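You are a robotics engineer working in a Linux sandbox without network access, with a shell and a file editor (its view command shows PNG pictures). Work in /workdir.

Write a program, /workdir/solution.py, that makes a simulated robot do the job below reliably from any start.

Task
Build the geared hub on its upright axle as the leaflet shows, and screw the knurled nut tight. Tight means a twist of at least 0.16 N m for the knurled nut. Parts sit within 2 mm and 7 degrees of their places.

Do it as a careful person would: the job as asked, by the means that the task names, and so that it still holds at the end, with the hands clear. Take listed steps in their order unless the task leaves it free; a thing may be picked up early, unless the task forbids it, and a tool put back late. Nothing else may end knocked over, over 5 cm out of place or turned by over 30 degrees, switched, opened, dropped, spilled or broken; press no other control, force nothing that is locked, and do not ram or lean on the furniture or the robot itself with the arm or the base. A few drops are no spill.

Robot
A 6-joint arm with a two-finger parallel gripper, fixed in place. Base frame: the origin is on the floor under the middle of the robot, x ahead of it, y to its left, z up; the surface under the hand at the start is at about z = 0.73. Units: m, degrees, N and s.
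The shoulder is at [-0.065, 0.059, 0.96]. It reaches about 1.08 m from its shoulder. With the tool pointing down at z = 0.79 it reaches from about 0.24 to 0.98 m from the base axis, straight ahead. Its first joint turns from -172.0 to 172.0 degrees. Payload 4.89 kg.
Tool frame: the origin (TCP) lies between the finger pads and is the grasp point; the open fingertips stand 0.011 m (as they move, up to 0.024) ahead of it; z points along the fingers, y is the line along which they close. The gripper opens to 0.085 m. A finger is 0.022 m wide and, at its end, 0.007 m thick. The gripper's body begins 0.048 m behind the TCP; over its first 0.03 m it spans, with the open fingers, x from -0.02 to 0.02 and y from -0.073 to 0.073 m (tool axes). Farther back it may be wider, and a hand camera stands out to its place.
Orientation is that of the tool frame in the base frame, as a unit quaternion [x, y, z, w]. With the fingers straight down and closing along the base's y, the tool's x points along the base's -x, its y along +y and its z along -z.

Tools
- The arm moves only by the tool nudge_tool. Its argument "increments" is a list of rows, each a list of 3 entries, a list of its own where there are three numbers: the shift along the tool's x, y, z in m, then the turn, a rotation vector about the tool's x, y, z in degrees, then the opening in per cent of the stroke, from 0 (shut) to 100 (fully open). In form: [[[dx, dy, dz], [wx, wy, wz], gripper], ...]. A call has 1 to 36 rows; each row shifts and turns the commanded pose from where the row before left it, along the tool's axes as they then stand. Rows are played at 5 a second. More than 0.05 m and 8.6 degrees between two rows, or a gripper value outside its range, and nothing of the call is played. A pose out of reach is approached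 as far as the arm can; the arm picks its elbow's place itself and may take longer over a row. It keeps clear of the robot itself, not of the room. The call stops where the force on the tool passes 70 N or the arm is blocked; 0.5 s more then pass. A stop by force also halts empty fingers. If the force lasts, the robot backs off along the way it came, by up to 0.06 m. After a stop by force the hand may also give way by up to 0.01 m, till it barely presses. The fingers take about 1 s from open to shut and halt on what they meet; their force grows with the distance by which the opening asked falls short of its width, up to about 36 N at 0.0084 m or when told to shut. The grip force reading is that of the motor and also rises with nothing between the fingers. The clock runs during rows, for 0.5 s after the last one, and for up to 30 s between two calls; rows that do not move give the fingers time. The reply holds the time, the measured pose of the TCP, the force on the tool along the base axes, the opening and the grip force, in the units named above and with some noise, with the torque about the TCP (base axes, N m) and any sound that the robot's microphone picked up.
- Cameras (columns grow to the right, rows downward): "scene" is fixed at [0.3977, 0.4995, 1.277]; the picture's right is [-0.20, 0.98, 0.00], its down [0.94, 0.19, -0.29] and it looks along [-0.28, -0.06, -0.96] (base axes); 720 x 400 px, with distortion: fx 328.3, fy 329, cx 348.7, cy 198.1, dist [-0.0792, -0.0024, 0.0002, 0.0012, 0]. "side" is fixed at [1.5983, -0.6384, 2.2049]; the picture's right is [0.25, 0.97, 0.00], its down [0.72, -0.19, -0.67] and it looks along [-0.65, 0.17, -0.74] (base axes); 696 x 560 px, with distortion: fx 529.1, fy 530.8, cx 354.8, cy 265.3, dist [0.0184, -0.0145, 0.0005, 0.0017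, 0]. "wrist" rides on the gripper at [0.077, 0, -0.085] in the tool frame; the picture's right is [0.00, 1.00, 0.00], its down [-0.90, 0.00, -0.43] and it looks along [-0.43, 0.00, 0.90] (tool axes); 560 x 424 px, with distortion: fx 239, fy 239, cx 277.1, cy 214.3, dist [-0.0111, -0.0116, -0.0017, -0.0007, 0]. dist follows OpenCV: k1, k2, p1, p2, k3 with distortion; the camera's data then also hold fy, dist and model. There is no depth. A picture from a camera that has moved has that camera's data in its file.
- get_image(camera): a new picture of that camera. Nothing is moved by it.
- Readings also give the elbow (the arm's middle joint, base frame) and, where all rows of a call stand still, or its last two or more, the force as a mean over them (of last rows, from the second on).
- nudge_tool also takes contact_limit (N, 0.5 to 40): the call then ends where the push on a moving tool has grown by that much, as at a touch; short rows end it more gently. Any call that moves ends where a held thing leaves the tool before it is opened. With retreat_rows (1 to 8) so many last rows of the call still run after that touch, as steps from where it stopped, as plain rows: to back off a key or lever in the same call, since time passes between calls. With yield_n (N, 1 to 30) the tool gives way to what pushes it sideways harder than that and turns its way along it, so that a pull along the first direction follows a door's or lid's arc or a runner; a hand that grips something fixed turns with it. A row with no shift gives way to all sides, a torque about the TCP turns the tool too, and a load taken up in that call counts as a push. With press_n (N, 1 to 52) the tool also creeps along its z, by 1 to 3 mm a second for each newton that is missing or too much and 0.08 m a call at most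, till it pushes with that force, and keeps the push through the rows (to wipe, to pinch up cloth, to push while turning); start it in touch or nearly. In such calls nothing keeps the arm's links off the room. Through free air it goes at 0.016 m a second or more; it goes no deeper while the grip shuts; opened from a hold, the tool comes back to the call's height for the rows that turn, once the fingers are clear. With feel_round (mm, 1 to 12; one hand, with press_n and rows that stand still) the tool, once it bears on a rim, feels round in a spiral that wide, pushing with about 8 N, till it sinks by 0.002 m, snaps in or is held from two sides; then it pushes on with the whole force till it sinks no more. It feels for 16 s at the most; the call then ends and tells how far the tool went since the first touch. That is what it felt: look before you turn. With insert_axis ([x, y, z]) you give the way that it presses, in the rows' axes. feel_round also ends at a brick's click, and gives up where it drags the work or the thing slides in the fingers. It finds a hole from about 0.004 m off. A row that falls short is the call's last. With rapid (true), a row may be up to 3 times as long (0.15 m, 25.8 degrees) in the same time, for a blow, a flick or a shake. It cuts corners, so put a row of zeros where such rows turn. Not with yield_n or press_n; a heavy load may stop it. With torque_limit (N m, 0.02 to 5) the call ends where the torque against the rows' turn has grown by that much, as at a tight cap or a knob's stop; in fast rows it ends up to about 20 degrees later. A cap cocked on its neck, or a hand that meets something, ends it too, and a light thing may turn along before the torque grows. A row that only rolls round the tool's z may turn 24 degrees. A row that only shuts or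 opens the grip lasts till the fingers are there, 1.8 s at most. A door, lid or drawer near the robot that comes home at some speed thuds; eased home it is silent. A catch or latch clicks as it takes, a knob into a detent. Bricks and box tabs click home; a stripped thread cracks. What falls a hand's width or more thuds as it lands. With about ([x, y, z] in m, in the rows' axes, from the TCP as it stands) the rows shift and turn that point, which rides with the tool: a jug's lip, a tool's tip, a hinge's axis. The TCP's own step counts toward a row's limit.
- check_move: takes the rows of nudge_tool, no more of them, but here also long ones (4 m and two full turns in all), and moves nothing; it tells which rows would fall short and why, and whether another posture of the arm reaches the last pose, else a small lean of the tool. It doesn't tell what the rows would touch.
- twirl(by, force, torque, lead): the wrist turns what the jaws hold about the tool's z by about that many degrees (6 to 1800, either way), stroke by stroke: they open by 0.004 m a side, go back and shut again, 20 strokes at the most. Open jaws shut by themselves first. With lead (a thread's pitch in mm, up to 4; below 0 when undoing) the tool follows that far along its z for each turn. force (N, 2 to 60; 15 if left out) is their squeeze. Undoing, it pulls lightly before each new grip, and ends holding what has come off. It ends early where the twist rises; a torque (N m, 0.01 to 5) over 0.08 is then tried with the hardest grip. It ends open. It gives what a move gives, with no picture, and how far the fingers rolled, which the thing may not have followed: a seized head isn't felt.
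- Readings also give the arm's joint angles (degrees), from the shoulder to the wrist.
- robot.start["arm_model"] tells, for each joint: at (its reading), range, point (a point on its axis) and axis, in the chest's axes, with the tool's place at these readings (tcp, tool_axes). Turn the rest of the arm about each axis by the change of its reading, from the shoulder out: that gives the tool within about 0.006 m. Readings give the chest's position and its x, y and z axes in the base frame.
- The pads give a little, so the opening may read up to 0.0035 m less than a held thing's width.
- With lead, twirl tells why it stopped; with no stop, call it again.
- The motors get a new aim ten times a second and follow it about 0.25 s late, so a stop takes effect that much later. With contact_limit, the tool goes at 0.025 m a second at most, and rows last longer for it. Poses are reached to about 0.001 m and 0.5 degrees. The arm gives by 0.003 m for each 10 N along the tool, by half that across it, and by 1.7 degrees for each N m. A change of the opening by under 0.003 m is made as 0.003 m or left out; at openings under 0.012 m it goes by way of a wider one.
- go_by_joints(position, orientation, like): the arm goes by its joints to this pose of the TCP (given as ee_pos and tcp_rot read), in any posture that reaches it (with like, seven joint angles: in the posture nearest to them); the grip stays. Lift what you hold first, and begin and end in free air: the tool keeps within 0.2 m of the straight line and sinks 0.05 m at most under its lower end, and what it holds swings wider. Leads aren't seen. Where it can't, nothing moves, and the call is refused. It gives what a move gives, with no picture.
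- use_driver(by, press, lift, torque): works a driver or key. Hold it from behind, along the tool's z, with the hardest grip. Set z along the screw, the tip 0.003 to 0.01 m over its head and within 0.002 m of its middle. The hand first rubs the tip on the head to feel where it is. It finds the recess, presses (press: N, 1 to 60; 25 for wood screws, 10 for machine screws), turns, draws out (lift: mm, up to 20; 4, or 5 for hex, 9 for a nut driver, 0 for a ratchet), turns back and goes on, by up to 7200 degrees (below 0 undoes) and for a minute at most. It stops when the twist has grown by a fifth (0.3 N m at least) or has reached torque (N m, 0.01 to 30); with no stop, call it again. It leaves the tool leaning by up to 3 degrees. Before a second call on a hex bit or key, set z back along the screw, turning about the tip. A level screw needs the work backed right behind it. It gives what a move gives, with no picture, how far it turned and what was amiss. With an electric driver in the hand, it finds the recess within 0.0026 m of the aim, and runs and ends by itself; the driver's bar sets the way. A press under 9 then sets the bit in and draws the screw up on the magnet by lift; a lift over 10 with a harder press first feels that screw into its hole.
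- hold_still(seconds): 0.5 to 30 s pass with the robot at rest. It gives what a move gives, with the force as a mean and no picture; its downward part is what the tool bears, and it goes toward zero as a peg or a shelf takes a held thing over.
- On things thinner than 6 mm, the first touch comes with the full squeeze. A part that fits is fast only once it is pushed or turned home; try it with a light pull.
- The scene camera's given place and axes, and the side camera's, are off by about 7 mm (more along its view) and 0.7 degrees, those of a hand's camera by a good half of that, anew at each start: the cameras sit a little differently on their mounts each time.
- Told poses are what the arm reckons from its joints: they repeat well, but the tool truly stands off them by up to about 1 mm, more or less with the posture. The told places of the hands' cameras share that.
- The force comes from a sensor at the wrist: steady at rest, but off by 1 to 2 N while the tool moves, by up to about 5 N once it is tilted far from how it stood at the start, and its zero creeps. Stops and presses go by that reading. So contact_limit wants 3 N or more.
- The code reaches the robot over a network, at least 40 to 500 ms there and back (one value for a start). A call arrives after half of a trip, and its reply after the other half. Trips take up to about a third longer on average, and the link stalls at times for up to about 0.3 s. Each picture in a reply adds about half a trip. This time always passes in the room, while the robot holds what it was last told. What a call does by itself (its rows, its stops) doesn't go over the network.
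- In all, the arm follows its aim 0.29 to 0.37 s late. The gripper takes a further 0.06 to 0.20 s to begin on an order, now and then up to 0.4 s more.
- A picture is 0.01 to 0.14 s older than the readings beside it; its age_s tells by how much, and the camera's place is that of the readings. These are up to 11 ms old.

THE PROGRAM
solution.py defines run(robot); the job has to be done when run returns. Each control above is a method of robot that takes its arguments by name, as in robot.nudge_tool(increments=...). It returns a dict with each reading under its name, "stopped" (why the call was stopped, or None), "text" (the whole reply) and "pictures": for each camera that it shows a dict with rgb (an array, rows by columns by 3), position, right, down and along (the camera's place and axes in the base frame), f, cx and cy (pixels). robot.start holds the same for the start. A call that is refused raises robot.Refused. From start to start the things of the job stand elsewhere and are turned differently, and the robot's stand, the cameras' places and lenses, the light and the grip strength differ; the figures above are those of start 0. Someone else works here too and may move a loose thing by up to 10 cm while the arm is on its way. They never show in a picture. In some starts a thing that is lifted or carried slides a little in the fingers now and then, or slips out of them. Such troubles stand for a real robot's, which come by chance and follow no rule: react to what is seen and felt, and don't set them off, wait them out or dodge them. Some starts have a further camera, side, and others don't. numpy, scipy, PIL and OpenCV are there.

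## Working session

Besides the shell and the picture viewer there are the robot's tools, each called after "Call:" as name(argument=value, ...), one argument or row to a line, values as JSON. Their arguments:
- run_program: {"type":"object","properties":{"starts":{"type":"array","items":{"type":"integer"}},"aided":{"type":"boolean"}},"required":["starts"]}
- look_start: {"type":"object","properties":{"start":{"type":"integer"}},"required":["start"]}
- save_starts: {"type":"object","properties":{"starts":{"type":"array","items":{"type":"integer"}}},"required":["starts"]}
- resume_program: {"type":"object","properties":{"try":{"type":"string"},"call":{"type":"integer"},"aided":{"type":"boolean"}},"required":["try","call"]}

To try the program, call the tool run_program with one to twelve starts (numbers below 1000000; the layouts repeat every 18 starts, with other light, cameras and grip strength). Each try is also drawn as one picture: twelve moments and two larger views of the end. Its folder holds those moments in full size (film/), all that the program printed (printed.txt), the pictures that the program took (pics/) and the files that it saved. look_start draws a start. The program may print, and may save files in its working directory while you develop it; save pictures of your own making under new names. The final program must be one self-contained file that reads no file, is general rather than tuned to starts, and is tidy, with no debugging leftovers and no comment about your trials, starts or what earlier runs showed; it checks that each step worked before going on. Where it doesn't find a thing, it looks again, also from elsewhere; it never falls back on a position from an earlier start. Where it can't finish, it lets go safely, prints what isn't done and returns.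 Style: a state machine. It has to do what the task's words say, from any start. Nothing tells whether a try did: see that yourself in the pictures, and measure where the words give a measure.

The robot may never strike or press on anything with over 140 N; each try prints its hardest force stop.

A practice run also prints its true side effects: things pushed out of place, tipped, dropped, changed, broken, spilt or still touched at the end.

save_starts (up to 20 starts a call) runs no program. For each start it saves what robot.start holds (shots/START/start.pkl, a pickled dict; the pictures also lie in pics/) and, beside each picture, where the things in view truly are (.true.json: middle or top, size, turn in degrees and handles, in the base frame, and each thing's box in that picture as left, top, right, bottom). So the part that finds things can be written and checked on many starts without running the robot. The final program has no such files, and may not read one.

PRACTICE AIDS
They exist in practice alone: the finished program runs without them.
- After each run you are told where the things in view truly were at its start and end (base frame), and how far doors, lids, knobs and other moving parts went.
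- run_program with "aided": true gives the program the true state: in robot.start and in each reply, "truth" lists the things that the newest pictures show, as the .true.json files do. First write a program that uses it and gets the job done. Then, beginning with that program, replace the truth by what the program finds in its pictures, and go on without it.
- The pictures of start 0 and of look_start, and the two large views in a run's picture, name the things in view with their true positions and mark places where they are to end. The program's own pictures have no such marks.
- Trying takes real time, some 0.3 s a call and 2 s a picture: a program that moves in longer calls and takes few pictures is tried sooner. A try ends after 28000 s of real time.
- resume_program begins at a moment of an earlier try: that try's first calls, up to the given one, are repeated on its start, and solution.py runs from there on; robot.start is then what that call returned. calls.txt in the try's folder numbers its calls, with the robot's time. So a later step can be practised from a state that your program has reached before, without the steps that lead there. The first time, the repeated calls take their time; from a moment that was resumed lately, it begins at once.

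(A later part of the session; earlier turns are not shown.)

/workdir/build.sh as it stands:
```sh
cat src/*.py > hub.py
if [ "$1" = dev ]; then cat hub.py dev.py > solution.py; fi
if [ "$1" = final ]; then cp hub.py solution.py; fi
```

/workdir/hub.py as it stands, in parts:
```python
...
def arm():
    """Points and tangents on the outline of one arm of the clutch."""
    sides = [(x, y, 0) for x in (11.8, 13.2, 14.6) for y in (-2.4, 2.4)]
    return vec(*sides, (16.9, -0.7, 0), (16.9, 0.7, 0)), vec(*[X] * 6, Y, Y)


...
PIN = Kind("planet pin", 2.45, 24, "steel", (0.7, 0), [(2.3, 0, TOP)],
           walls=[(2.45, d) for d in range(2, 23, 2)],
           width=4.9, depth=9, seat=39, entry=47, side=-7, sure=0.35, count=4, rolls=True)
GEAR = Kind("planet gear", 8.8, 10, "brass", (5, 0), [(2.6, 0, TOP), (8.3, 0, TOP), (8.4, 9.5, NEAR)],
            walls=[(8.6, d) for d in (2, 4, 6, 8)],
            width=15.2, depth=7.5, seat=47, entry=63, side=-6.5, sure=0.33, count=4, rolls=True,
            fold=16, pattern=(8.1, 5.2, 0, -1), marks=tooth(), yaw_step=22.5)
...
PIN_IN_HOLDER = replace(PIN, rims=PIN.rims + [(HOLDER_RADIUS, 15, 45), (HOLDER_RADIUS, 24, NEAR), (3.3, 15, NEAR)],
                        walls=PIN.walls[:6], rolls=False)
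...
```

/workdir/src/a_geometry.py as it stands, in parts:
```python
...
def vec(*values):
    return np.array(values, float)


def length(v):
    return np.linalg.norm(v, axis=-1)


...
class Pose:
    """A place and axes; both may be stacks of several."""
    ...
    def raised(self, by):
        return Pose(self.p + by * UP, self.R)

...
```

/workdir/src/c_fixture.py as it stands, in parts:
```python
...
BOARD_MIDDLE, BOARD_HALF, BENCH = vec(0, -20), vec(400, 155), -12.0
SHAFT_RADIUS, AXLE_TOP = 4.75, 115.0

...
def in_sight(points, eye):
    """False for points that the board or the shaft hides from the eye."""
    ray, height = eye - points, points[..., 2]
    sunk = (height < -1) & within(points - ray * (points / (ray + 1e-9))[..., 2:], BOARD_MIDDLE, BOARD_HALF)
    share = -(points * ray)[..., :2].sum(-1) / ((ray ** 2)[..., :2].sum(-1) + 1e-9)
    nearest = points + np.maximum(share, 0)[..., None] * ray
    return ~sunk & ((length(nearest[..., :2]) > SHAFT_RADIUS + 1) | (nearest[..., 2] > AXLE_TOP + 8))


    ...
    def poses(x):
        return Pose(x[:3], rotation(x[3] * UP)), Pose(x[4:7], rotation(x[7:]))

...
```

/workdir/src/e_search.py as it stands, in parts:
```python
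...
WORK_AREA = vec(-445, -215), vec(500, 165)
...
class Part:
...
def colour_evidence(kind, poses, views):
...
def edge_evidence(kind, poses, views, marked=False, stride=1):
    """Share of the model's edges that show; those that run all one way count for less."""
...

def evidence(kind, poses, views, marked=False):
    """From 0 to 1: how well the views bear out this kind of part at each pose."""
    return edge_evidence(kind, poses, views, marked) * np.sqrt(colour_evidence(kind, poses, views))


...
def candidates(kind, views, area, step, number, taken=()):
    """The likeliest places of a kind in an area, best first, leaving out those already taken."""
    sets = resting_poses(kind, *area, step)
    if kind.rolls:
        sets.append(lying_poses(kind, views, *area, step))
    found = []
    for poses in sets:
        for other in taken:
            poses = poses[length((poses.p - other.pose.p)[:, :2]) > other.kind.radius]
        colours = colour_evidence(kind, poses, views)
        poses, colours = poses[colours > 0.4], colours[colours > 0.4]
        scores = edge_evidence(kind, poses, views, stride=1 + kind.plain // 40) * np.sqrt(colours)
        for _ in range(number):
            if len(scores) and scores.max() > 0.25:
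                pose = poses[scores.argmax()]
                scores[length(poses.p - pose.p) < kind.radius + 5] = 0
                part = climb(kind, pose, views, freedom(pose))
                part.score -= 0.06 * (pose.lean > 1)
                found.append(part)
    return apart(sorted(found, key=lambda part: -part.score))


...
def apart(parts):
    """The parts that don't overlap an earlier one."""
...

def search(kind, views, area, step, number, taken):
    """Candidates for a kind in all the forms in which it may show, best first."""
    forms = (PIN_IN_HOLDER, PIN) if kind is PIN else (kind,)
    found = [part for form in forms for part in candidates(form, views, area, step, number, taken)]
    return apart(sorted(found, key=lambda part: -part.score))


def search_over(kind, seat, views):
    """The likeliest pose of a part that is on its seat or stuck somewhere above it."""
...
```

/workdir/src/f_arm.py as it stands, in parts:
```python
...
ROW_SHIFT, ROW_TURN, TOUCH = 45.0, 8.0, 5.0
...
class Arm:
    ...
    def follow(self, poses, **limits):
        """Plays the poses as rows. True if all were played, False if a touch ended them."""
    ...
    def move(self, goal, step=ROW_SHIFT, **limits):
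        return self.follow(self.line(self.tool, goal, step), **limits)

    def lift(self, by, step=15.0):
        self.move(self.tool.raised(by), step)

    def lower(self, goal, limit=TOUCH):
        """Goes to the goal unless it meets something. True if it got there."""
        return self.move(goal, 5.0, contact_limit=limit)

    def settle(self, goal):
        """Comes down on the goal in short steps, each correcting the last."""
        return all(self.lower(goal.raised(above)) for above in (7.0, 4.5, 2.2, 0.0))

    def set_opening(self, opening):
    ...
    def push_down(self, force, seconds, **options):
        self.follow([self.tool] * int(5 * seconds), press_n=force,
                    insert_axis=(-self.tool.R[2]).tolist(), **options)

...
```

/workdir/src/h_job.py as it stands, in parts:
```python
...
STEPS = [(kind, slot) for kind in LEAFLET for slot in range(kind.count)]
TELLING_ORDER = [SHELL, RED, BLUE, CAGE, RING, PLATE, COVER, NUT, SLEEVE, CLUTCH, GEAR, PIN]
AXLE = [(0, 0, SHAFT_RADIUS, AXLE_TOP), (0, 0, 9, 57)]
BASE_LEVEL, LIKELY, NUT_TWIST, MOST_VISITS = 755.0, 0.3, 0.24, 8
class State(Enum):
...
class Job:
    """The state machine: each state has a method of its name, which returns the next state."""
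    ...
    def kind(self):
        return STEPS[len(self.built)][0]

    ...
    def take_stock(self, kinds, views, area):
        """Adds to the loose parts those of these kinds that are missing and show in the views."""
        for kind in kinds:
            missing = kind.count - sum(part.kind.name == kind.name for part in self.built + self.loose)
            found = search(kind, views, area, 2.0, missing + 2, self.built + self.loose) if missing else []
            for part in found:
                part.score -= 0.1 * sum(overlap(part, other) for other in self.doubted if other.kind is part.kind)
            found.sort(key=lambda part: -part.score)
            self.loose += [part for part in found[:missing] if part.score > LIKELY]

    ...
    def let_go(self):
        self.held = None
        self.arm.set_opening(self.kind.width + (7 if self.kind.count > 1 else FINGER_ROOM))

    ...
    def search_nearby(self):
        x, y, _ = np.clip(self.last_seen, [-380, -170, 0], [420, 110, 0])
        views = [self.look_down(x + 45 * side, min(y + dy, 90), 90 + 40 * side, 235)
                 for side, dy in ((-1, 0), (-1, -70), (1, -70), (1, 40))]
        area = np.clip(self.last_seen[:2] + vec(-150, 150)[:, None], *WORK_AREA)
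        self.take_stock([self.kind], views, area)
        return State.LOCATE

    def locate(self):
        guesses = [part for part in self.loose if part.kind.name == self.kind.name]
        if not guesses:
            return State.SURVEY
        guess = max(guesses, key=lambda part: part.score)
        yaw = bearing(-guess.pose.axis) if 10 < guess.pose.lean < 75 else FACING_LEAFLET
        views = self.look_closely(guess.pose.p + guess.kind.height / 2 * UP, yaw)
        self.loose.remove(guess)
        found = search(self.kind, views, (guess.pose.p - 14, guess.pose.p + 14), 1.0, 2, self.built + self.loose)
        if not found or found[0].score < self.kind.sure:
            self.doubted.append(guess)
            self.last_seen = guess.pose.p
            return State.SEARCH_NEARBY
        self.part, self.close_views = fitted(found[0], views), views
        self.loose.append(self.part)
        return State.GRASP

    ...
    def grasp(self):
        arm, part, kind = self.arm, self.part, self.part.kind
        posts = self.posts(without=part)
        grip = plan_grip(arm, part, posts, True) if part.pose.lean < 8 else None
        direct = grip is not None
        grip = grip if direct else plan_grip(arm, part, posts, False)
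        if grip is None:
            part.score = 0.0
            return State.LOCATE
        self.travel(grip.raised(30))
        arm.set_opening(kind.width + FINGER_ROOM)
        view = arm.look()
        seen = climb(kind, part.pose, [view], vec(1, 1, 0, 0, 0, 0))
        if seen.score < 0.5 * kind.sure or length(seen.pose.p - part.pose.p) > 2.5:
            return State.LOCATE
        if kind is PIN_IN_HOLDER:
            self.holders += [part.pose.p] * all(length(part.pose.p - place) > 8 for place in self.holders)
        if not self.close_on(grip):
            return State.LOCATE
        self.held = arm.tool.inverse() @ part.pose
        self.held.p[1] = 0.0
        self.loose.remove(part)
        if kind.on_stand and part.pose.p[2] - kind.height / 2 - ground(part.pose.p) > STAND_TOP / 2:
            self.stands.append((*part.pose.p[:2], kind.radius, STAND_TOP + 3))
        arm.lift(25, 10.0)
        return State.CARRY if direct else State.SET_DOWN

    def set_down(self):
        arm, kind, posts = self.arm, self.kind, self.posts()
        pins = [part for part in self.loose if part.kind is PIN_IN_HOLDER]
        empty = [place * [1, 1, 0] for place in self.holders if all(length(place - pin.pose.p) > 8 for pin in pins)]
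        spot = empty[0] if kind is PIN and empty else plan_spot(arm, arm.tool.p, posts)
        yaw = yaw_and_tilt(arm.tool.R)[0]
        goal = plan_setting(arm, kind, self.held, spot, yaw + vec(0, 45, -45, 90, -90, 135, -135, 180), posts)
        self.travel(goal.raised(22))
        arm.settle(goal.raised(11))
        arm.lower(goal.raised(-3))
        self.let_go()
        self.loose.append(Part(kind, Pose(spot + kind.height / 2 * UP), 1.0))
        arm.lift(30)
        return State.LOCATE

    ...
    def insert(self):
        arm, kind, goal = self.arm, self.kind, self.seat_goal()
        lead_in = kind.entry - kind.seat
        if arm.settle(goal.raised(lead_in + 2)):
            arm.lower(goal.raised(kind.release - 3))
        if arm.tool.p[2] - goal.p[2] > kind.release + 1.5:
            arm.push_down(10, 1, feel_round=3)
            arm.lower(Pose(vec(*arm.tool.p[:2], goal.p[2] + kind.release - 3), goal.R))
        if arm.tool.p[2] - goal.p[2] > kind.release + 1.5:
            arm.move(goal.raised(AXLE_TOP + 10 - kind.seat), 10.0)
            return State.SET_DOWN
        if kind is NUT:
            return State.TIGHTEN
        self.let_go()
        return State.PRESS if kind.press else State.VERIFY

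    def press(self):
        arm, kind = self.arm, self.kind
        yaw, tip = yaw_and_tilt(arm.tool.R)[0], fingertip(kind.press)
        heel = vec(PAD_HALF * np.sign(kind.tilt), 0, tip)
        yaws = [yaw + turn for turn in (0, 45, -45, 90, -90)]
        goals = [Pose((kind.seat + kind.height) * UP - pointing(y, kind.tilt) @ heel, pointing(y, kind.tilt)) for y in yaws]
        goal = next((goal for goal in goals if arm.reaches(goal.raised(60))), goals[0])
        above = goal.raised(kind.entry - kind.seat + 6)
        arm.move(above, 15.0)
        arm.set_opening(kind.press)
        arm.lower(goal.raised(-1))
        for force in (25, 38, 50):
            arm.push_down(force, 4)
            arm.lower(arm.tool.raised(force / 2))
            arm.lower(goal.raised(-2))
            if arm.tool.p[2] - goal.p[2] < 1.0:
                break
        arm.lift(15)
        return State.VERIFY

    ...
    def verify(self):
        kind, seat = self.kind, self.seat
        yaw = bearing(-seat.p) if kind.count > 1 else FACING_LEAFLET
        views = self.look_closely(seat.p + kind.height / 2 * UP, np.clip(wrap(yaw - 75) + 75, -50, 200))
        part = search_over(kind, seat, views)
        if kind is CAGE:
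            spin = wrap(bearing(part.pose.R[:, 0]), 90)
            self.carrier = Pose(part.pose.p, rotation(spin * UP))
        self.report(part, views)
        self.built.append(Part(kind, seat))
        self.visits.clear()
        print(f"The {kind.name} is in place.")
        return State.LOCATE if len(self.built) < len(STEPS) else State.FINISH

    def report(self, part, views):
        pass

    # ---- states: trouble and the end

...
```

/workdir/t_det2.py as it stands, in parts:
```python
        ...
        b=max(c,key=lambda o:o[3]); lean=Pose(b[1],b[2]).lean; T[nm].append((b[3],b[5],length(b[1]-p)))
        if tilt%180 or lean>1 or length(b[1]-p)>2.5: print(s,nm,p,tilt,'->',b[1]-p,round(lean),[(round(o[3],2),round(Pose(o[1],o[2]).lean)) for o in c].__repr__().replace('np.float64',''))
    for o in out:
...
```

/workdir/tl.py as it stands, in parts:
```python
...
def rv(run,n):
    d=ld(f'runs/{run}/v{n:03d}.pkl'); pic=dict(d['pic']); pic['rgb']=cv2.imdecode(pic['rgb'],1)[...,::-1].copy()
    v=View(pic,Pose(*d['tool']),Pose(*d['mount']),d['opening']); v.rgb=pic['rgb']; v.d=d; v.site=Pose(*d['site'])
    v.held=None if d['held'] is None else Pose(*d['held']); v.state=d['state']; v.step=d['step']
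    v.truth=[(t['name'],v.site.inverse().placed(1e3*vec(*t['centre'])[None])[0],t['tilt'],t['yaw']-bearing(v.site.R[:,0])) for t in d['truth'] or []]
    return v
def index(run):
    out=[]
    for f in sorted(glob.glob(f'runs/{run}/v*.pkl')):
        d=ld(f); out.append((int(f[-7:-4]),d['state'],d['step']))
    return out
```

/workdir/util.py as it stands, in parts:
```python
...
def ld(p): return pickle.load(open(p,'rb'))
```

View /workdir/t.png

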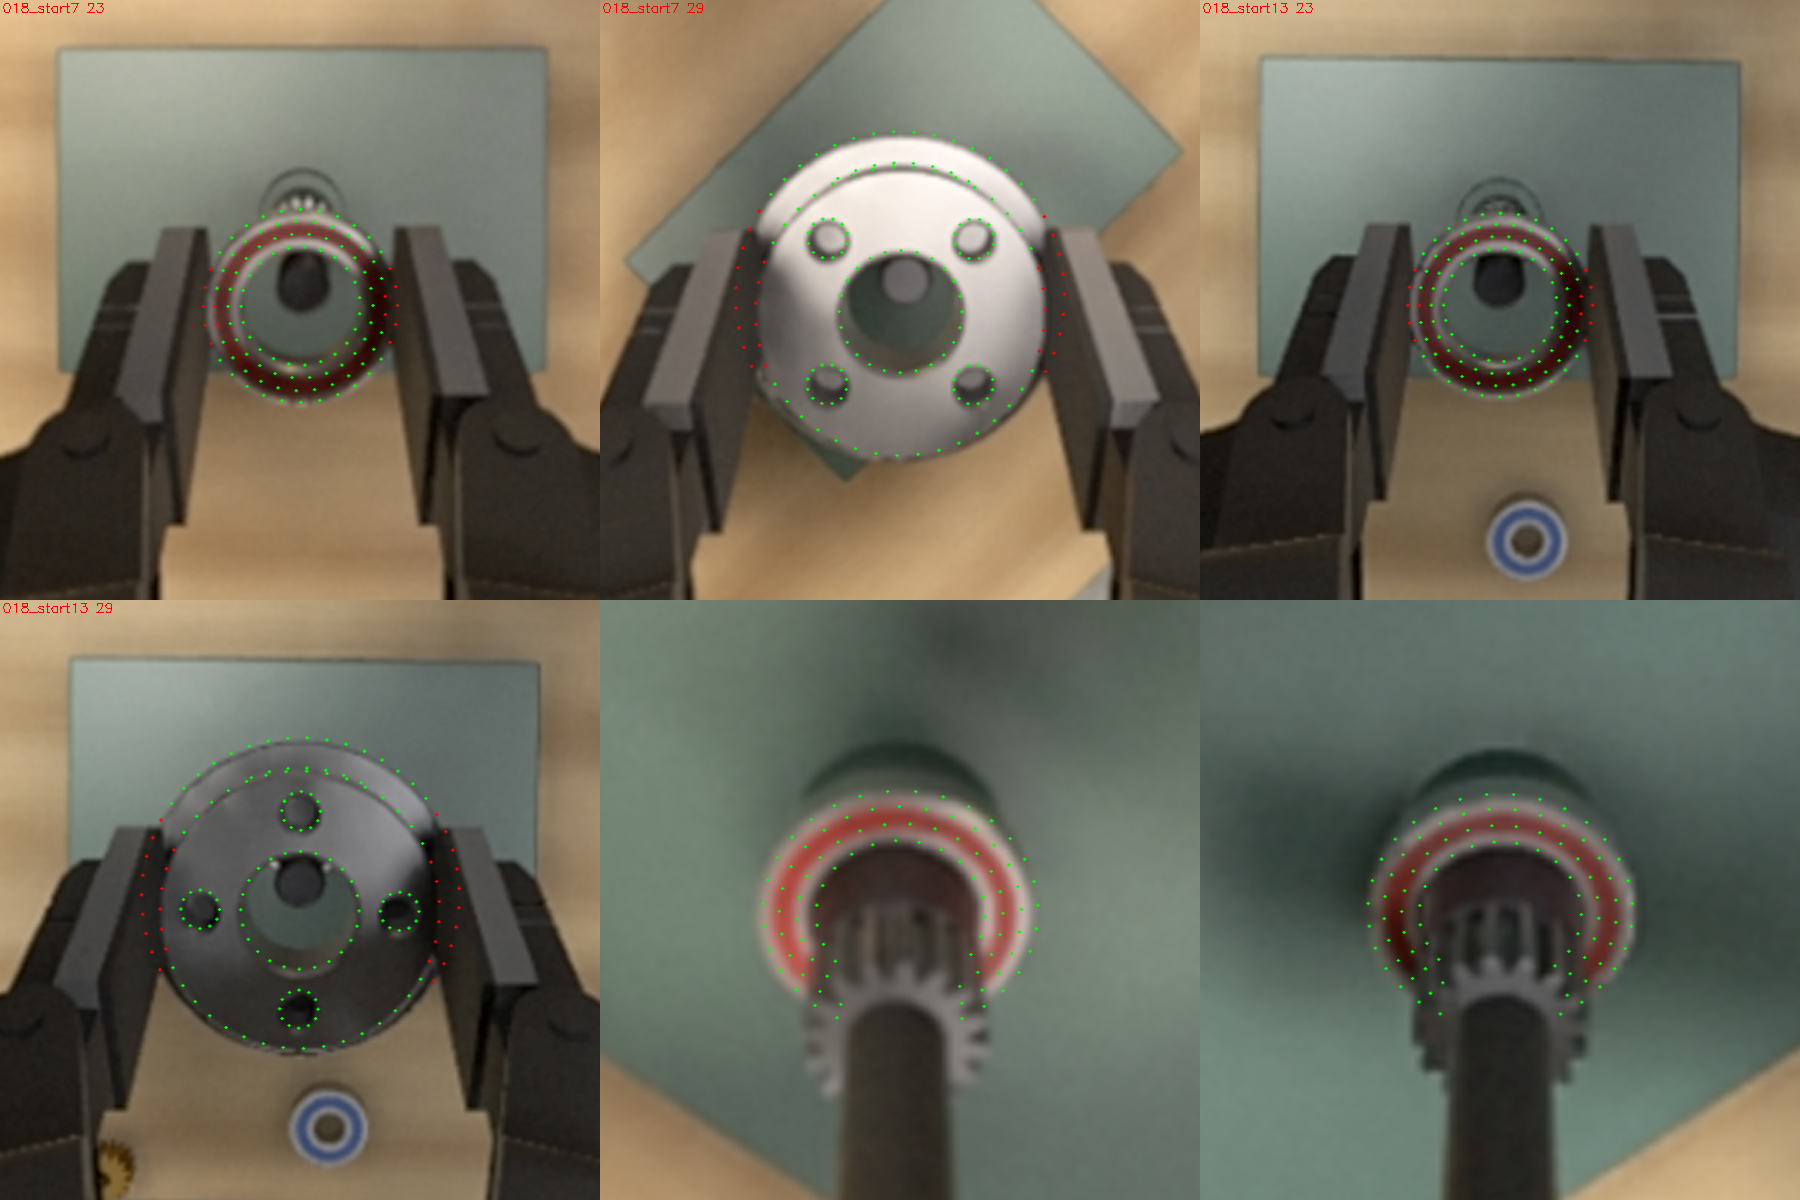

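```bash
cd /workdir; cat > ed.py <<'E'
def sub(path,*pairs):
    p='/workdir/'+path; s=open(p).read()
    for a,b in zip(pairs[::2],pairs[1::2]):
        assert s.count(a)==1,(path,s.count(a),a)
        s=s.replace(a,b)
    open(p,'w').write(s)
E
python - <<'E'
from ed import sub
sub('src/f_arm.py','''    def lift(self, by, step=15.0):
        self.move(self.tool.raised(by), step)
''','''    def lift(self, by, step=15.0, **limits):
        """Moves straight up or down, leaving all else as it is."""
        start = self.tool
        return self.follow([start.raised(z) for z in np.linspace(0, by, 2 + int(abs(by) / step))[1:]], **limits)

    def sink_to(self, height, limit=TOUCH):
        """Goes straight down to a height, unless it meets something. True if it got there."""
        return self.lift(height - self.tool.p[2], 5.0, contact_limit=limit)
''','''    def lower(self, goal, limit=TOUCH):
        """Goes to the goal unless it meets something. True if it got there."""
        return self.move(goal, 5.0, contact_limit=limit)

''','','''        """Comes down on the goal in short steps, each correcting the last."""
        return all(self.lower(goal.raised(above)) for above in (7.0, 4.5, 2.2, 0.0))
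''','''        """Comes down on the goal in steps that each halve its sideways error. False at a touch."""
        free = self.move(goal.raised(9), 5.0, contact_limit=TOUCH)
        for left in (3, 2, 1):
            tool, off = self.tool, goal.p - self.tool.p
            over = Pose(tool.p + off * [0.5, 0.5, 0] * (length(off[:2]) > 0.25), tool.R)
            free = free and self.follow([over.raised(off[2] / left / k) for k in (2, 1)], contact_limit=TOUCH)
        return free
''')
sub('src/c_fixture.py','''    return ~sunk & ((length(nearest[..., :2]) > SHAFT_RADIUS + 1) | (nearest[..., 2] > AXLE_TOP + 8))''',
'''    thickness = np.interp(nearest[..., 2], [SUN_TOP + 12, SUN_TOP + 13, AXLE_TOP + 8, AXLE_TOP + 9],
                          [SUN_RADIUS * (eye[2] > 0), SHAFT_RADIUS + 1, SHAFT_RADIUS + 1, 0])
    return ~sunk & ((share < 0) | (length(nearest[..., :2]) > np.where(height < SUN_TOP, thickness, np.minimum(thickness, SHAFT_RADIUS + 1))))''' if 0 else
'''    past = length(nearest[..., :2])
    shaft = (past < SHAFT_RADIUS + 1) & (nearest[..., 2] < AXLE_TOP + 8)
    sun = (past < SUN_RADIUS + 0.5) & (nearest[..., 2] < SUN_TOP + 12) & (height < SUN_TOP)
    return ~sunk & ~((shaft | sun) & (share > 0))''',
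'SHAFT_RADIUS, AXLE_TOP = 4.75, 115.0','SHAFT_RADIUS, AXLE_TOP, SUN_RADIUS, SUN_TOP = 4.75, 115.0, 9.0, 57.0',
'points + np.maximum(share, 0)[..., None] * ray','points + share[..., None] * ray',
'the board or the shaft hides','the board or the axle hides')
sub('src/e_search.py','''    return edge_evidence(kind, poses, views, marked) * np.sqrt(colour_evidence(kind, poses, views))
''','''    return shape_evidence(kind, poses, views, marked) * np.sqrt(colour_evidence(kind, poses, views))
''','''def evidence(kind''','''def shape_evidence(kind, poses, views, marked=False, stride=1):
    """Edge evidence; for a bare pin, less that for the same lines running on beyond its ends."""
    shown = edge_evidence(kind, poses, views, marked, stride)
    if kind is PIN and (poses.lean > 75).all():
        beyond = [edge_evidence(kind, Pose(poses.p + way * kind.height * poses.axis, poses.R), views) for way in (-1, 1)]
        shown -= np.maximum(np.maximum(*beyond) - 0.1, 0)
    return shown


def evidence(kind''','scores = edge_evidence(kind, poses, views, stride=','scores = shape_evidence(kind, poses, views, stride=',
'''def search(kind, views, area, step, number, taken):
    """Candidates for a kind in all the forms in which it may show, best first."""
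    forms = (PIN_IN_HOLDER, PIN) if kind is PIN else (kind,)
    found = [part for form in forms for part in candidates(form, views, area, step, number, taken)]
    return apart(sorted(found, key=lambda part: -part.score))


''','')
sub('src/h_job.py','CLUTCH, GEAR, PIN]','CLUTCH, GEAR, PIN_IN_HOLDER, PIN]','(0, 0, 9, 57)','(0, 0, SUN_RADIUS, SUN_TOP)',
'found = search(kind, views, area','found = candidates(kind, views, area',
'self.take_stock([self.kind], views, area)','self.take_stock([kind for kind in TELLING_ORDER if kind.name == self.kind.name], views, area)',
'found = search(self.kind, views, (guess','found = candidates(guess.kind, views, (guess',
'''            part.score = 0.0
            return State.LOCATE''','''            self.loose.remove(part)
            self.doubted.append(part)
            return State.LOCATE''',
'''        arm.lower(goal.raised(-3))
        self.let_go()
        self.loose.append(Part(kind, ''','''        arm.sink_to(goal.p[2] - 3)
        self.let_go()
        self.loose.append(Part(PIN_IN_HOLDER if kind is PIN else kind, ''',
'''            arm.lower(goal.raised(kind.release - 3))
''','''            arm.sink_to(goal.p[2] + kind.release - 3)
''','''            arm.lower(Pose(vec(*arm.tool.p[:2], goal.p[2] + kind.release - 3), goal.R))
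''','''            arm.sink_to(goal.p[2] + kind.release - 3)
''','''        arm.lower(goal.raised(-1))
        for force in (25, 38, 50):
            arm.push_down(force, 4)
            arm.lower(arm.tool.raised(force / 2))
            arm.lower(goal.raised(-2))
''','''        arm.settle(goal.raised(kind.release + 2))
        arm.sink_to(goal.p[2] - 2)
        for force in (32, 42, 52):
            arm.push_down(force, 4)
            arm.lift(force / 2)
            arm.sink_to(goal.p[2] - 3)
''','above = goal.raised(kind.entry - kind.seat + 6)','above = goal.raised(kind.release + 14)',
'''        self.report(part, views)
''','','''    def report(self, part, views):
        pass

''','')
E
sh build.sh dev; cat > t_s.py <<'E'
from tl import *
class R: Refused=KeyError
run=sys.argv[1]; r=R(); r.start=ld('shots/0/start.pkl'); job=Job(r)
V=[rv(run,n) for n,st,step in index(run) if st=='SURVEY'][:12]
for k in TELLING_ORDER:
    t0=time.time(); 
    if k is PIN: job.loose=job.loose[:-4]
    n=len(job.loose); job.take_stock([k],V,WORK_AREA); print('%.1fs'%(time.time()-t0),k.name,[(p.pose.p.round().tolist(),round(p.pose.lean),round(float(p.score),2)) for p in job.loose[n:]])
E
export OMP_NUM_THREADS=1 OPENBLAS_NUM_THREADS=1; python t_s.py 018_start7 | sed 's/np.float64//g'
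```

```text
0.7s hub shell [([-340.0, -14.0, 28.0], 0, 0.83)]
0.7s red bearing [([-130.0, -115.0, 12.0], 0, 0.79)]
0.4s blue bearing [([177.0, -38.0, 4.0], 0, 0.88)]
0.5s planet cage [([-223.0, -78.0, 7.0], 0, 0.9)]
0.6s gear ring [([15.0, -149.0, 12.0], 0, 0.76)]
0.8s cage plate [([-130.0, -25.0, 12.0], 0, 0.89)]
0.9s dust cover [([200.0, 29.0, 11.0], 0, 0.83)]
6.0s knurled nut [([204.0, -165.0, 5.0], 0, 0.88)]
5.0s axle sleeve [([354.0, 51.0, 4.0], 0, 0.84)]
0.8s cross clutch [([-131.0, 70.0, 12.0], 0, 0.7)]
1.1s planet gear [([116.0, 114.0, 5.0], 0, 0.78), ([141.0, 71.0, 5.0], 0, 0.73), ([86.0, -157.0, 5.0], 0, 0.73), ([327.0, -107.0, 5.0], 0, 0.66)]
0.7s planet pin [([275.0, -126.0, 12.0], 0, 0.6), ([125.0, -125.0, 12.0], 0, 0.6), ([175.0, -125.0, 12.0], 0, 0.56), ([225.0, -126.0, 12.0], 0, 0.5)]
17.9s planet pin [([26.0, -174.0, -10.0], 90, 0.62), ([37.0, -177.0, -10.0], 90, 0.48), ([-241.0, -177.0, -10.0], 90, 0.47), ([-227.0, -177.0, -10.0], 90, 0.47)]
```

Call:
run_program(
  starts=[7,13,0,2,8,16],
  aided=true,
)

```text
start 7: the program ran to its end; ended at 1330 s after 833 calls; force stops 0; side effects: none; picture: runs/021_start7/film.png
truly, at the start (base frame, m): red bearing middle [0.125, 0.545, 0.753], turned 0.0 degrees; planet cage middle [0.032, 0.581, 0.749], turned 136.0 degrees; planet gear middle [0.342, 0.503, 0.747], turned -17.0 degrees; planet gear middle [0.371, 0.774, 0.747], turned 17.0 degrees; planet gear middle [0.396, 0.731, 0.747], turned 127.0 degrees; planet gear middle [0.583, 0.554, 0.747], turned -68.0 degrees; cage plate middle [0.125, 0.635, 0.753], turned 0.0 degrees; gear ring middle [0.27, 0.511, 0.754], turned -151.0 degrees; cross clutch middle [0.125, 0.73, 0.753], turned 0.0 degrees; hub shell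 middle [-0.084, 0.645, 0.769], turned 146.0 degrees; blue bearing middle [0.432, 0.622, 0.746], turned -87.0 degrees; dust cover middle [0.455, 0.69, 0.753], turned 0.0 degrees; axle sleeve middle [0.61, 0.712, 0.746], turned -69.0 degrees; knurled nut middle [0.459, 0.495, 0.747], turned -6.0 degrees; hub axle middle [0.255, 0.66, 0.799], turned 0.0 degrees; hub gear parts board middle [0.255, 0.64, 0.741], turned 0.0 degrees
truly, at the end (base frame, m): red bearing middle [0.255, 0.66, 0.771], turned 0.0 degrees; planet cage middle [0.255, 0.66, 0.782], turned 177.0 degrees; cage plate middle [0.255, 0.66, 0.802], turned 0.0 degrees; gear ring middle [0.255, 0.659, 0.791], turned -150.0 degrees; hub shell middle [0.256, 0.66, 0.799], turned 128.0 degrees; blue bearing middle [0.3, 0.54, 0.746], turned -89.0 degrees; dust cover middle [0.455, 0.69, 0.753], turned 0.0 degrees; axle sleeve middle [0.61, 0.712, 0.746], turned -69.0 degrees; knurled nut middle [0.459, 0.495, 0.747], turned -6.0 degrees; hub axle middle [0.255, 0.66, 0.799], turned 0.0 degrees; hub gear parts board middle [0.255, 0.64, 0.741], turned 0.0 degrees; hub gear leaflet middle [0.166, 0.941, 0.863], turned -2.0 degrees
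The red bearing is in place.
The planet cage is in place.
The planet pin is in place.
The planet pin is in place.
The planet pin is in place.
The planet pin is in place.
The planet gear is in place.
The planet gear is in place.
The planet gear is in place.
The planet gear is in place.
The cage plate is in place.
The gear ring is in place.
The cross clutch is in place.
The hub shell is in place.
Giving up: no progress in state LOCATE.
Not fitted: 1 x blue bearing, 1 x dust cover, 1 x axle sleeve, 1 x knurled nut.
The nut is not tight.

start 13: the program ran to its end; ended at 605 s after 348 calls; force stops 0; side effects: none; picture: runs/021_start13/film.png
truly, at the start (base frame, m): red bearing middle [0.332, 0.368, 0.753], turned -45.0 degrees; planet cage middle [0.392, 0.527, 0.749], turned -46.0 degrees; planet gear middle [0.636, 0.212, 0.747], turned 59.0 degrees; planet gear middle [0.733, 0.294, 0.747], turned -84.0 degrees; planet gear middle [0.636, 0.397, 0.747], turned -131.0 degrees; planet gear middle [0.753, 0.196, 0.747], turned 70.0 degrees; cage plate middle [0.396, 0.431, 0.753], turned -45.0 degrees; gear ring middle [0.36, 0.637, 0.754], turned -78.0 degrees; cross clutch middle [0.463, 0.499, 0.753], turned -45.0 degrees; hub shell middle [0.229, 0.605, 0.769], turned -105.0 degrees; blue bearing middle [0.572, 0.438, 0.746], turned -19.0 degrees; dust cover middle [0.668, 0.237, 0.753], turned -45.0 degrees; axle sleeve middle [0.808, 0.187, 0.746], turned -5.0 degrees; knurled nut middle [0.787, 0.264, 0.747], turned 25.0 degrees; hub axle middle [0.506, 0.357, 0.799], turned -45.0 degrees; hub gear parts board middle [0.491, 0.343, 0.741], turned -45.0 degrees
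truly, at the end (base frame, m): red bearing middle [0.506, 0.357, 0.786], turned -45.0 degrees; planet cage middle [0.392, 0.528, 0.749], turned -46.0 degrees; planet pin middle [0.506, 0.18, 0.754], turned -45.0 degrees; planet gear middle [0.636, 0.212, 0.747], turned 59.0 degrees; planet pin middle [0.541, 0.145, 0.754], turned -45.0 degrees; planet pin middle [0.576, 0.11, 0.754], turned -45.0 degrees; planet gear middle [0.636, 0.397, 0.747], turned -131.0 degrees; planet pin middle [0.612, 0.074, 0.754], turned -45.0 degrees; planet gear middle [0.753, 0.196, 0.747], turned 70.0 degrees; cage plate middle [0.396, 0.431, 0.753], turned -45.0 degrees; gear ring middle [0.36, 0.637, 0.754], turned -78.0 degrees; cross clutch middle [0.463, 0.499, 0.753], turned -45.0 degrees; hub shell middle [0.229, 0.605, 0.769], turned -105.0 degrees; blue bearing middle [0.572, 0.438, 0.746], turned -19.0 degrees; dust cover middle [0.668, 0.237, 0.753], turned -45.0 degrees; axle sleeve middle [0.808, 0.187, 0.746], turned -5.0 degrees
A move failed: stopped in row 2: the held thing left the tool; the commanded pose is now the measured one
Giving up: no progress in state LOCATE.
Not fitted: 1 x red bearing, 1 x planet cage, 4 x planet pin, 4 x planet gear, 1 x cage plate, 1 x gear ring, 1 x cross clutch, 1 x hub shell, 1 x blue bearing, 1 x dust cover, 1 x axle sleeve, 1 x knurled nut.
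The nut is not tight.

start 0: the program ran to its end; ended at 651 s after 351 calls; force stops 0; side effects: none; picture: runs/021_start0/film.png
truly, at the start (base frame, m): red bearing middle [0.075, 0.495, 0.753], turned 0.0 degrees; planet cage middle [-0.029, 0.43, 0.747], turned -112.0 degrees; planet gear middle [0.181, 0.487, 0.747], turned -161.0 degrees; planet gear middle [0.234, 0.454, 0.747], turned -157.0 degrees; planet gear middle [0.481, 0.426, 0.738], turned -26.0 degrees; planet gear middle [0.515, 0.722, 0.747], turned -18.0 degrees; cage plate middle [0.075, 0.585, 0.753], turned 0.0 degrees; gear ring middle [-0.063, 0.744, 0.754], turned 24.0 degrees; cross clutch middle [0.075, 0.68, 0.753], turned 0.0 degrees; hub shell middle [-0.139, 0.551, 0.769], turned -153.0 degrees; blue bearing middle [0.526, 0.465, 0.746], turned -57.0 degrees; dust cover middle [0.405, 0.64, 0.753], turned 0.0 degrees; axle sleeve middle [0.518, 0.506, 0.746], turned -89.0 degrees; knurled nut middle [0.398, 0.576, 0.747], turned 168.0 degrees; hub axle middle [0.205, 0.61, 0.799], turned 0.0 degrees; hub gear parts board middle [0.205, 0.59, 0.741], turned 0.0 degrees
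truly, at the end (base frame, m): red bearing middle [0.205, 0.611, 0.787], turned -1.0 degrees; planet cage middle [-0.029, 0.43, 0.747], turned -112.0 degrees; planet pin middle [0.33, 0.485, 0.754], turned 0.0 degrees; planet gear middle [0.181, 0.487, 0.747], turned -161.0 degrees; planet pin middle [0.38, 0.485, 0.754], turned 0.0 degrees; planet gear middle [0.234, 0.454, 0.747], turned -157.0 degrees; planet pin middle [0.43, 0.485, 0.754], turned 0.0 degrees; planet gear middle [0.481, 0.426, 0.738], turned -26.0 degrees; planet pin middle [0.48, 0.485, 0.754], turned 0.0 degrees; planet gear middle [0.515, 0.722, 0.747], turned -18.0 degrees; cage plate middle [0.075, 0.585, 0.753], turned 0.0 degrees; gear ring middle [-0.063, 0.744, 0.754], turned 24.0 degrees; cross clutch middle [0.075, 0.68, 0.753], turned 0.0 degrees; hub shell middle [-0.139, 0.551, 0.769], turned -153.0 degrees; blue bearing middle [0.526, 0.465, 0.746], turned -57.0 degrees; dust cover middle [0.405, 0.64, 0.753], turned 0.0 degrees
A move failed: stopped in row 2: the held thing left the tool; the commanded pose is now the measured one
Giving up: no progress in state LOCATE.
Not fitted: 1 x red bearing, 1 x planet cage, 4 x planet pin, 4 x planet gear, 1 x cage plate, 1 x gear ring, 1 x cross clutch, 1 x hub shell, 1 x blue bearing, 1 x dust cover, 1 x axle sleeve, 1 x knurled nut.
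The nut is not tight.

start 2: the program ran to its end; ended at 1186 s after 831 calls; force stops 0; side effects: none; picture: runs/021_start2/film.png
truly, at the start (base frame, m): red bearing middle [0.075, 0.595, 0.753], turned 0.0 degrees; planet cage middle [0.15, 0.588, 0.749], turned 126.0 degrees; planet gear middle [0.394, 0.637, 0.747], turned 50.0 degrees; planet gear middle [0.44, 0.616, 0.747], turned -14.0 degrees; planet gear middle [0.319, 0.733, 0.747], turned 99.0 degrees; planet gear middle [0.575, 0.612, 0.747], turned 129.0 degrees; cage plate middle [0.075, 0.685, 0.753], turned 0.0 degrees; gear ring middle [-0.009, 0.655, 0.754], turned -84.0 degrees; cross clutch middle [0.075, 0.78, 0.753], turned 0.0 degrees; hub shell middle [-0.071, 0.779, 0.769], turned -4.0 degrees; blue bearing middle [0.483, 0.557, 0.746], turned -90.0 degrees; dust cover middle [0.405, 0.74, 0.753], turned 0.0 degrees; axle sleeve middle [0.537, 0.667, 0.746], turned -58.0 degrees; knurled nut middle [0.531, 0.529, 0.742], turned 42.0 degrees; hub axle middle [0.205, 0.71, 0.799], turned 0.0 degrees
truly, at the end (base frame, m): red bearing middle [0.205, 0.71, 0.771], turned -3.0 degrees; planet cage middle [0.205, 0.71, 0.782], turned 90.0 degrees; planet gear middle [0.205, 0.726, 0.794], turned 168.0 degrees; planet gear middle [0.189, 0.71, 0.794], turned 32.0 degrees; cage plate middle [0.205, 0.71, 0.802], turned 0.0 degrees; gear ring middle [0.204, 0.71, 0.791], turned -83.0 degrees; cross clutch middle [0.205, 0.71, 0.809], turned 0.0 degrees; hub shell middle [0.205, 0.71, 0.799], turned 0.0 degrees; blue bearing middle [0.249, 0.59, 0.746], turned -90.0 degrees; dust cover middle [0.405, 0.74, 0.753], turned 0.0 degrees; axle sleeve middle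 [0.537, 0.667, 0.746], turned -58.0 degrees; knurled nut middle [0.531, 0.528, 0.742], turned 43.0 degrees; hub axle middle [0.205, 0.71, 0.799], turned 0.0 degrees; hub gear parts board middle [0.205, 0.69, 0.741], turned 0.0 degrees; hub gear leaflet middle [0.159, 0.99, 0.863], turned 3.0 degrees
The red bearing is in place.
The planet cage is in place.
The planet pin is in place.
The planet pin is in place.
The planet pin is in place.
The planet pin is in place.
The planet gear is in place.
The planet gear is in place.
The planet gear is in place.
The planet gear is in place.
The cage plate is in place.
The gear ring is in place.
The cross clutch is in place.
The hub shell is in place.
Giving up: no progress in state LOCATE.
Not fitted: 1 x blue bearing, 1 x dust cover, 1 x axle sleeve, 1 x knurled nut.
The nut is not tight.

start 8: the program ran to its end; ended at 815 s after 505 calls; force stops 0; side effects: none; picture: runs/021_start8/film.png
truly, at the start (base frame, m): red bearing middle [0.025, 0.645, 0.753], turned 0.0 degrees; planet cage middle [-0.218, 0.694, 0.749], turned 108.0 degrees; planet gear middle [0.279, 0.593, 0.747], turned 123.0 degrees; planet gear middle [0.316, 0.569, 0.738], turned 178.0 degrees; planet gear middle [0.277, 0.787, 0.747], turned 73.0 degrees; planet gear middle [0.463, 0.662, 0.747], turned -92.0 degrees; cage plate middle [0.025, 0.735, 0.753], turned 0.0 degrees; gear ring middle [-0.084, 0.679, 0.754], turned -142.0 degrees; cross clutch middle [0.025, 0.83, 0.753], turned 0.0 degrees; hub shell middle [-0.097, 0.84, 0.769], turned 124.0 degrees; blue bearing middle [0.126, 0.856, 0.746], turned -76.0 degrees; dust cover middle [0.355, 0.79, 0.753], turned 0.0 degrees; axle sleeve middle [0.501,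 0.838, 0.746], turned 129.0 degrees; knurled nut middle [0.286, 0.673, 0.747], turned -89.0 degrees; hub gear parts board middle [0.155, 0.74, 0.741], turned 0.0 degrees; hub axle middle [0.155, 0.76, 0.799], turned 0.0 degrees
truly, at the end (base frame, m): red bearing middle [0.155, 0.76, 0.771], turned 0.0 degrees; planet cage middle [0.155, 0.76, 0.782], turned 87.0 degrees; planet gear middle [0.172, 0.759, 0.794], turned -141.0 degrees; planet gear middle [0.21, 0.651, 0.747], turned -106.0 degrees; planet pin middle [0.139, 0.76, 0.793], turned -89.0 degrees; planet gear middle [0.155, 0.744, 0.794], turned 79.0 degrees; planet gear middle [0.48, 0.69, 0.747], turned -40.0 degrees; cage plate middle [0.025, 0.735, 0.753], turned 0.0 degrees; gear ring middle [-0.084, 0.679, 0.754], turned -142.0 degrees; cross clutch middle [0.025, 0.83, 0.753], turned 0.0 degrees; hub shell middle [-0.097, 0.84, 0.769], turned 124.0 degrees; blue bearing middle [0.126, 0.856, 0.746], turned -76.0 degrees; dust cover middle [0.355, 0.79, 0.753], turned 0.0 degrees; axle sleeve middle [0.501, 0.838, 0.746], turned 129.0 degrees; knurled nut middle [0.286, 0.673, 0.747], turned -89.0 degrees; hub axle middle [0.155, 0.76, 0.799], turned 0.0 degrees
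The red bearing is in place.
The planet cage is in place.
The planet pin is in place.
The planet pin is in place.
The planet pin is in place.
The planet pin is in place.
The planet gear is in place.
The planet gear is in place.
Giving up: no progress in state LOCATE.
Not fitted: 2 x planet gear, 1 x cage plate, 1 x gear ring, 1 x cross clutch, 1 x hub shell, 1 x blue bearing, 1 x dust cover, 1 x axle sleeve, 1 x knurled nut.
The nut is not tight.

start 16: the program ran to its end; ended at 1160 s after 834 calls; force stops 0; side effects: none; picture: runs/021_start16/film.png
truly, at the start (base frame, m): red bearing middle [0.438, 0.474, 0.753], turned -45.0 degrees; planet cage middle [0.487, 0.721, 0.749], turned 88.0 degrees; planet gear middle [0.442, 0.527, 0.747], turned -58.0 degrees; planet gear middle [0.732, 0.48, 0.747], turned 138.0 degrees; planet gear middle [0.723, 0.521, 0.747], turned 165.0 degrees; planet gear middle [0.888, 0.263, 0.747], turned -136.0 degrees; cage plate middle [0.502, 0.537, 0.753], turned -45.0 degrees; gear ring middle [0.289, 0.622, 0.754], turned 104.0 degrees; cross clutch middle [0.569, 0.605, 0.753], turned -45.0 degrees; hub shell middle [0.329, 0.723, 0.769], turned -62.0 degrees; blue bearing middle [0.769, 0.432, 0.746], turned -39.0 degrees; dust cover middle [0.774, 0.343, 0.753], turned -45.0 degrees; axle sleeve middle [0.905, 0.298, 0.746], turned 80.0 degrees; knurled nut middle [0.811, 0.384, 0.747], turned 64.0 degrees; hub gear parts board middle [0.598, 0.449, 0.741], turned -45.0 degrees; hub axle middle [0.612, 0.463, 0.799], turned -45.0 degrees
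truly, at the end (base frame, m): red bearing middle [0.612, 0.463, 0.771], turned -45.0 degrees; planet cage middle [0.612, 0.463, 0.782], turned 135.0 degrees; planet gear middle [0.623, 0.474, 0.794], turned 33.0 degrees; cage plate middle [0.612, 0.462, 0.802], turned -45.0 degrees; gear ring middle [0.611, 0.463, 0.791], turned 105.0 degrees; cross clutch middle [0.611, 0.463, 0.809], turned -45.0 degrees; hub shell middle [0.612, 0.463, 0.799], turned -71.0 degrees; blue bearing middle [0.558, 0.347, 0.746], turned -36.0 degrees; dust cover middle [0.774, 0.343, 0.753], turned -45.0 degrees; axle sleeve middle [0.905, 0.298, 0.746], turned 80.0 degrees; knurled nut middle [0.811, 0.384, 0.747], turned 64.0 degrees; hub axle middle [0.612, 0.463, 0.799], turned -45.0 degrees; hub gear parts board middle [0.598, 0.449, 0.741], turned -45.0 degrees; hub gear leaflet middle [0.755, 0.713, 0.863], turned -46.0 degrees
The red bearing is in place.
The planet cage is in place.
The planet pin is in place.
The planet pin is in place.
The planet pin is in place.
The planet pin is in place.
The planet gear is in place.
The planet gear is in place.
The planet gear is in place.
The planet gear is in place.
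The cage plate is in place.
The gear ring is in place.
The cross clutch is in place.
The hub shell is in place.
Giving up: no progress in state LOCATE.
Not fitted: 1 x blue bearing, 1 x dust cover, 1 x axle sleeve, 1 x knurled nut.
The nut is not tight.
```

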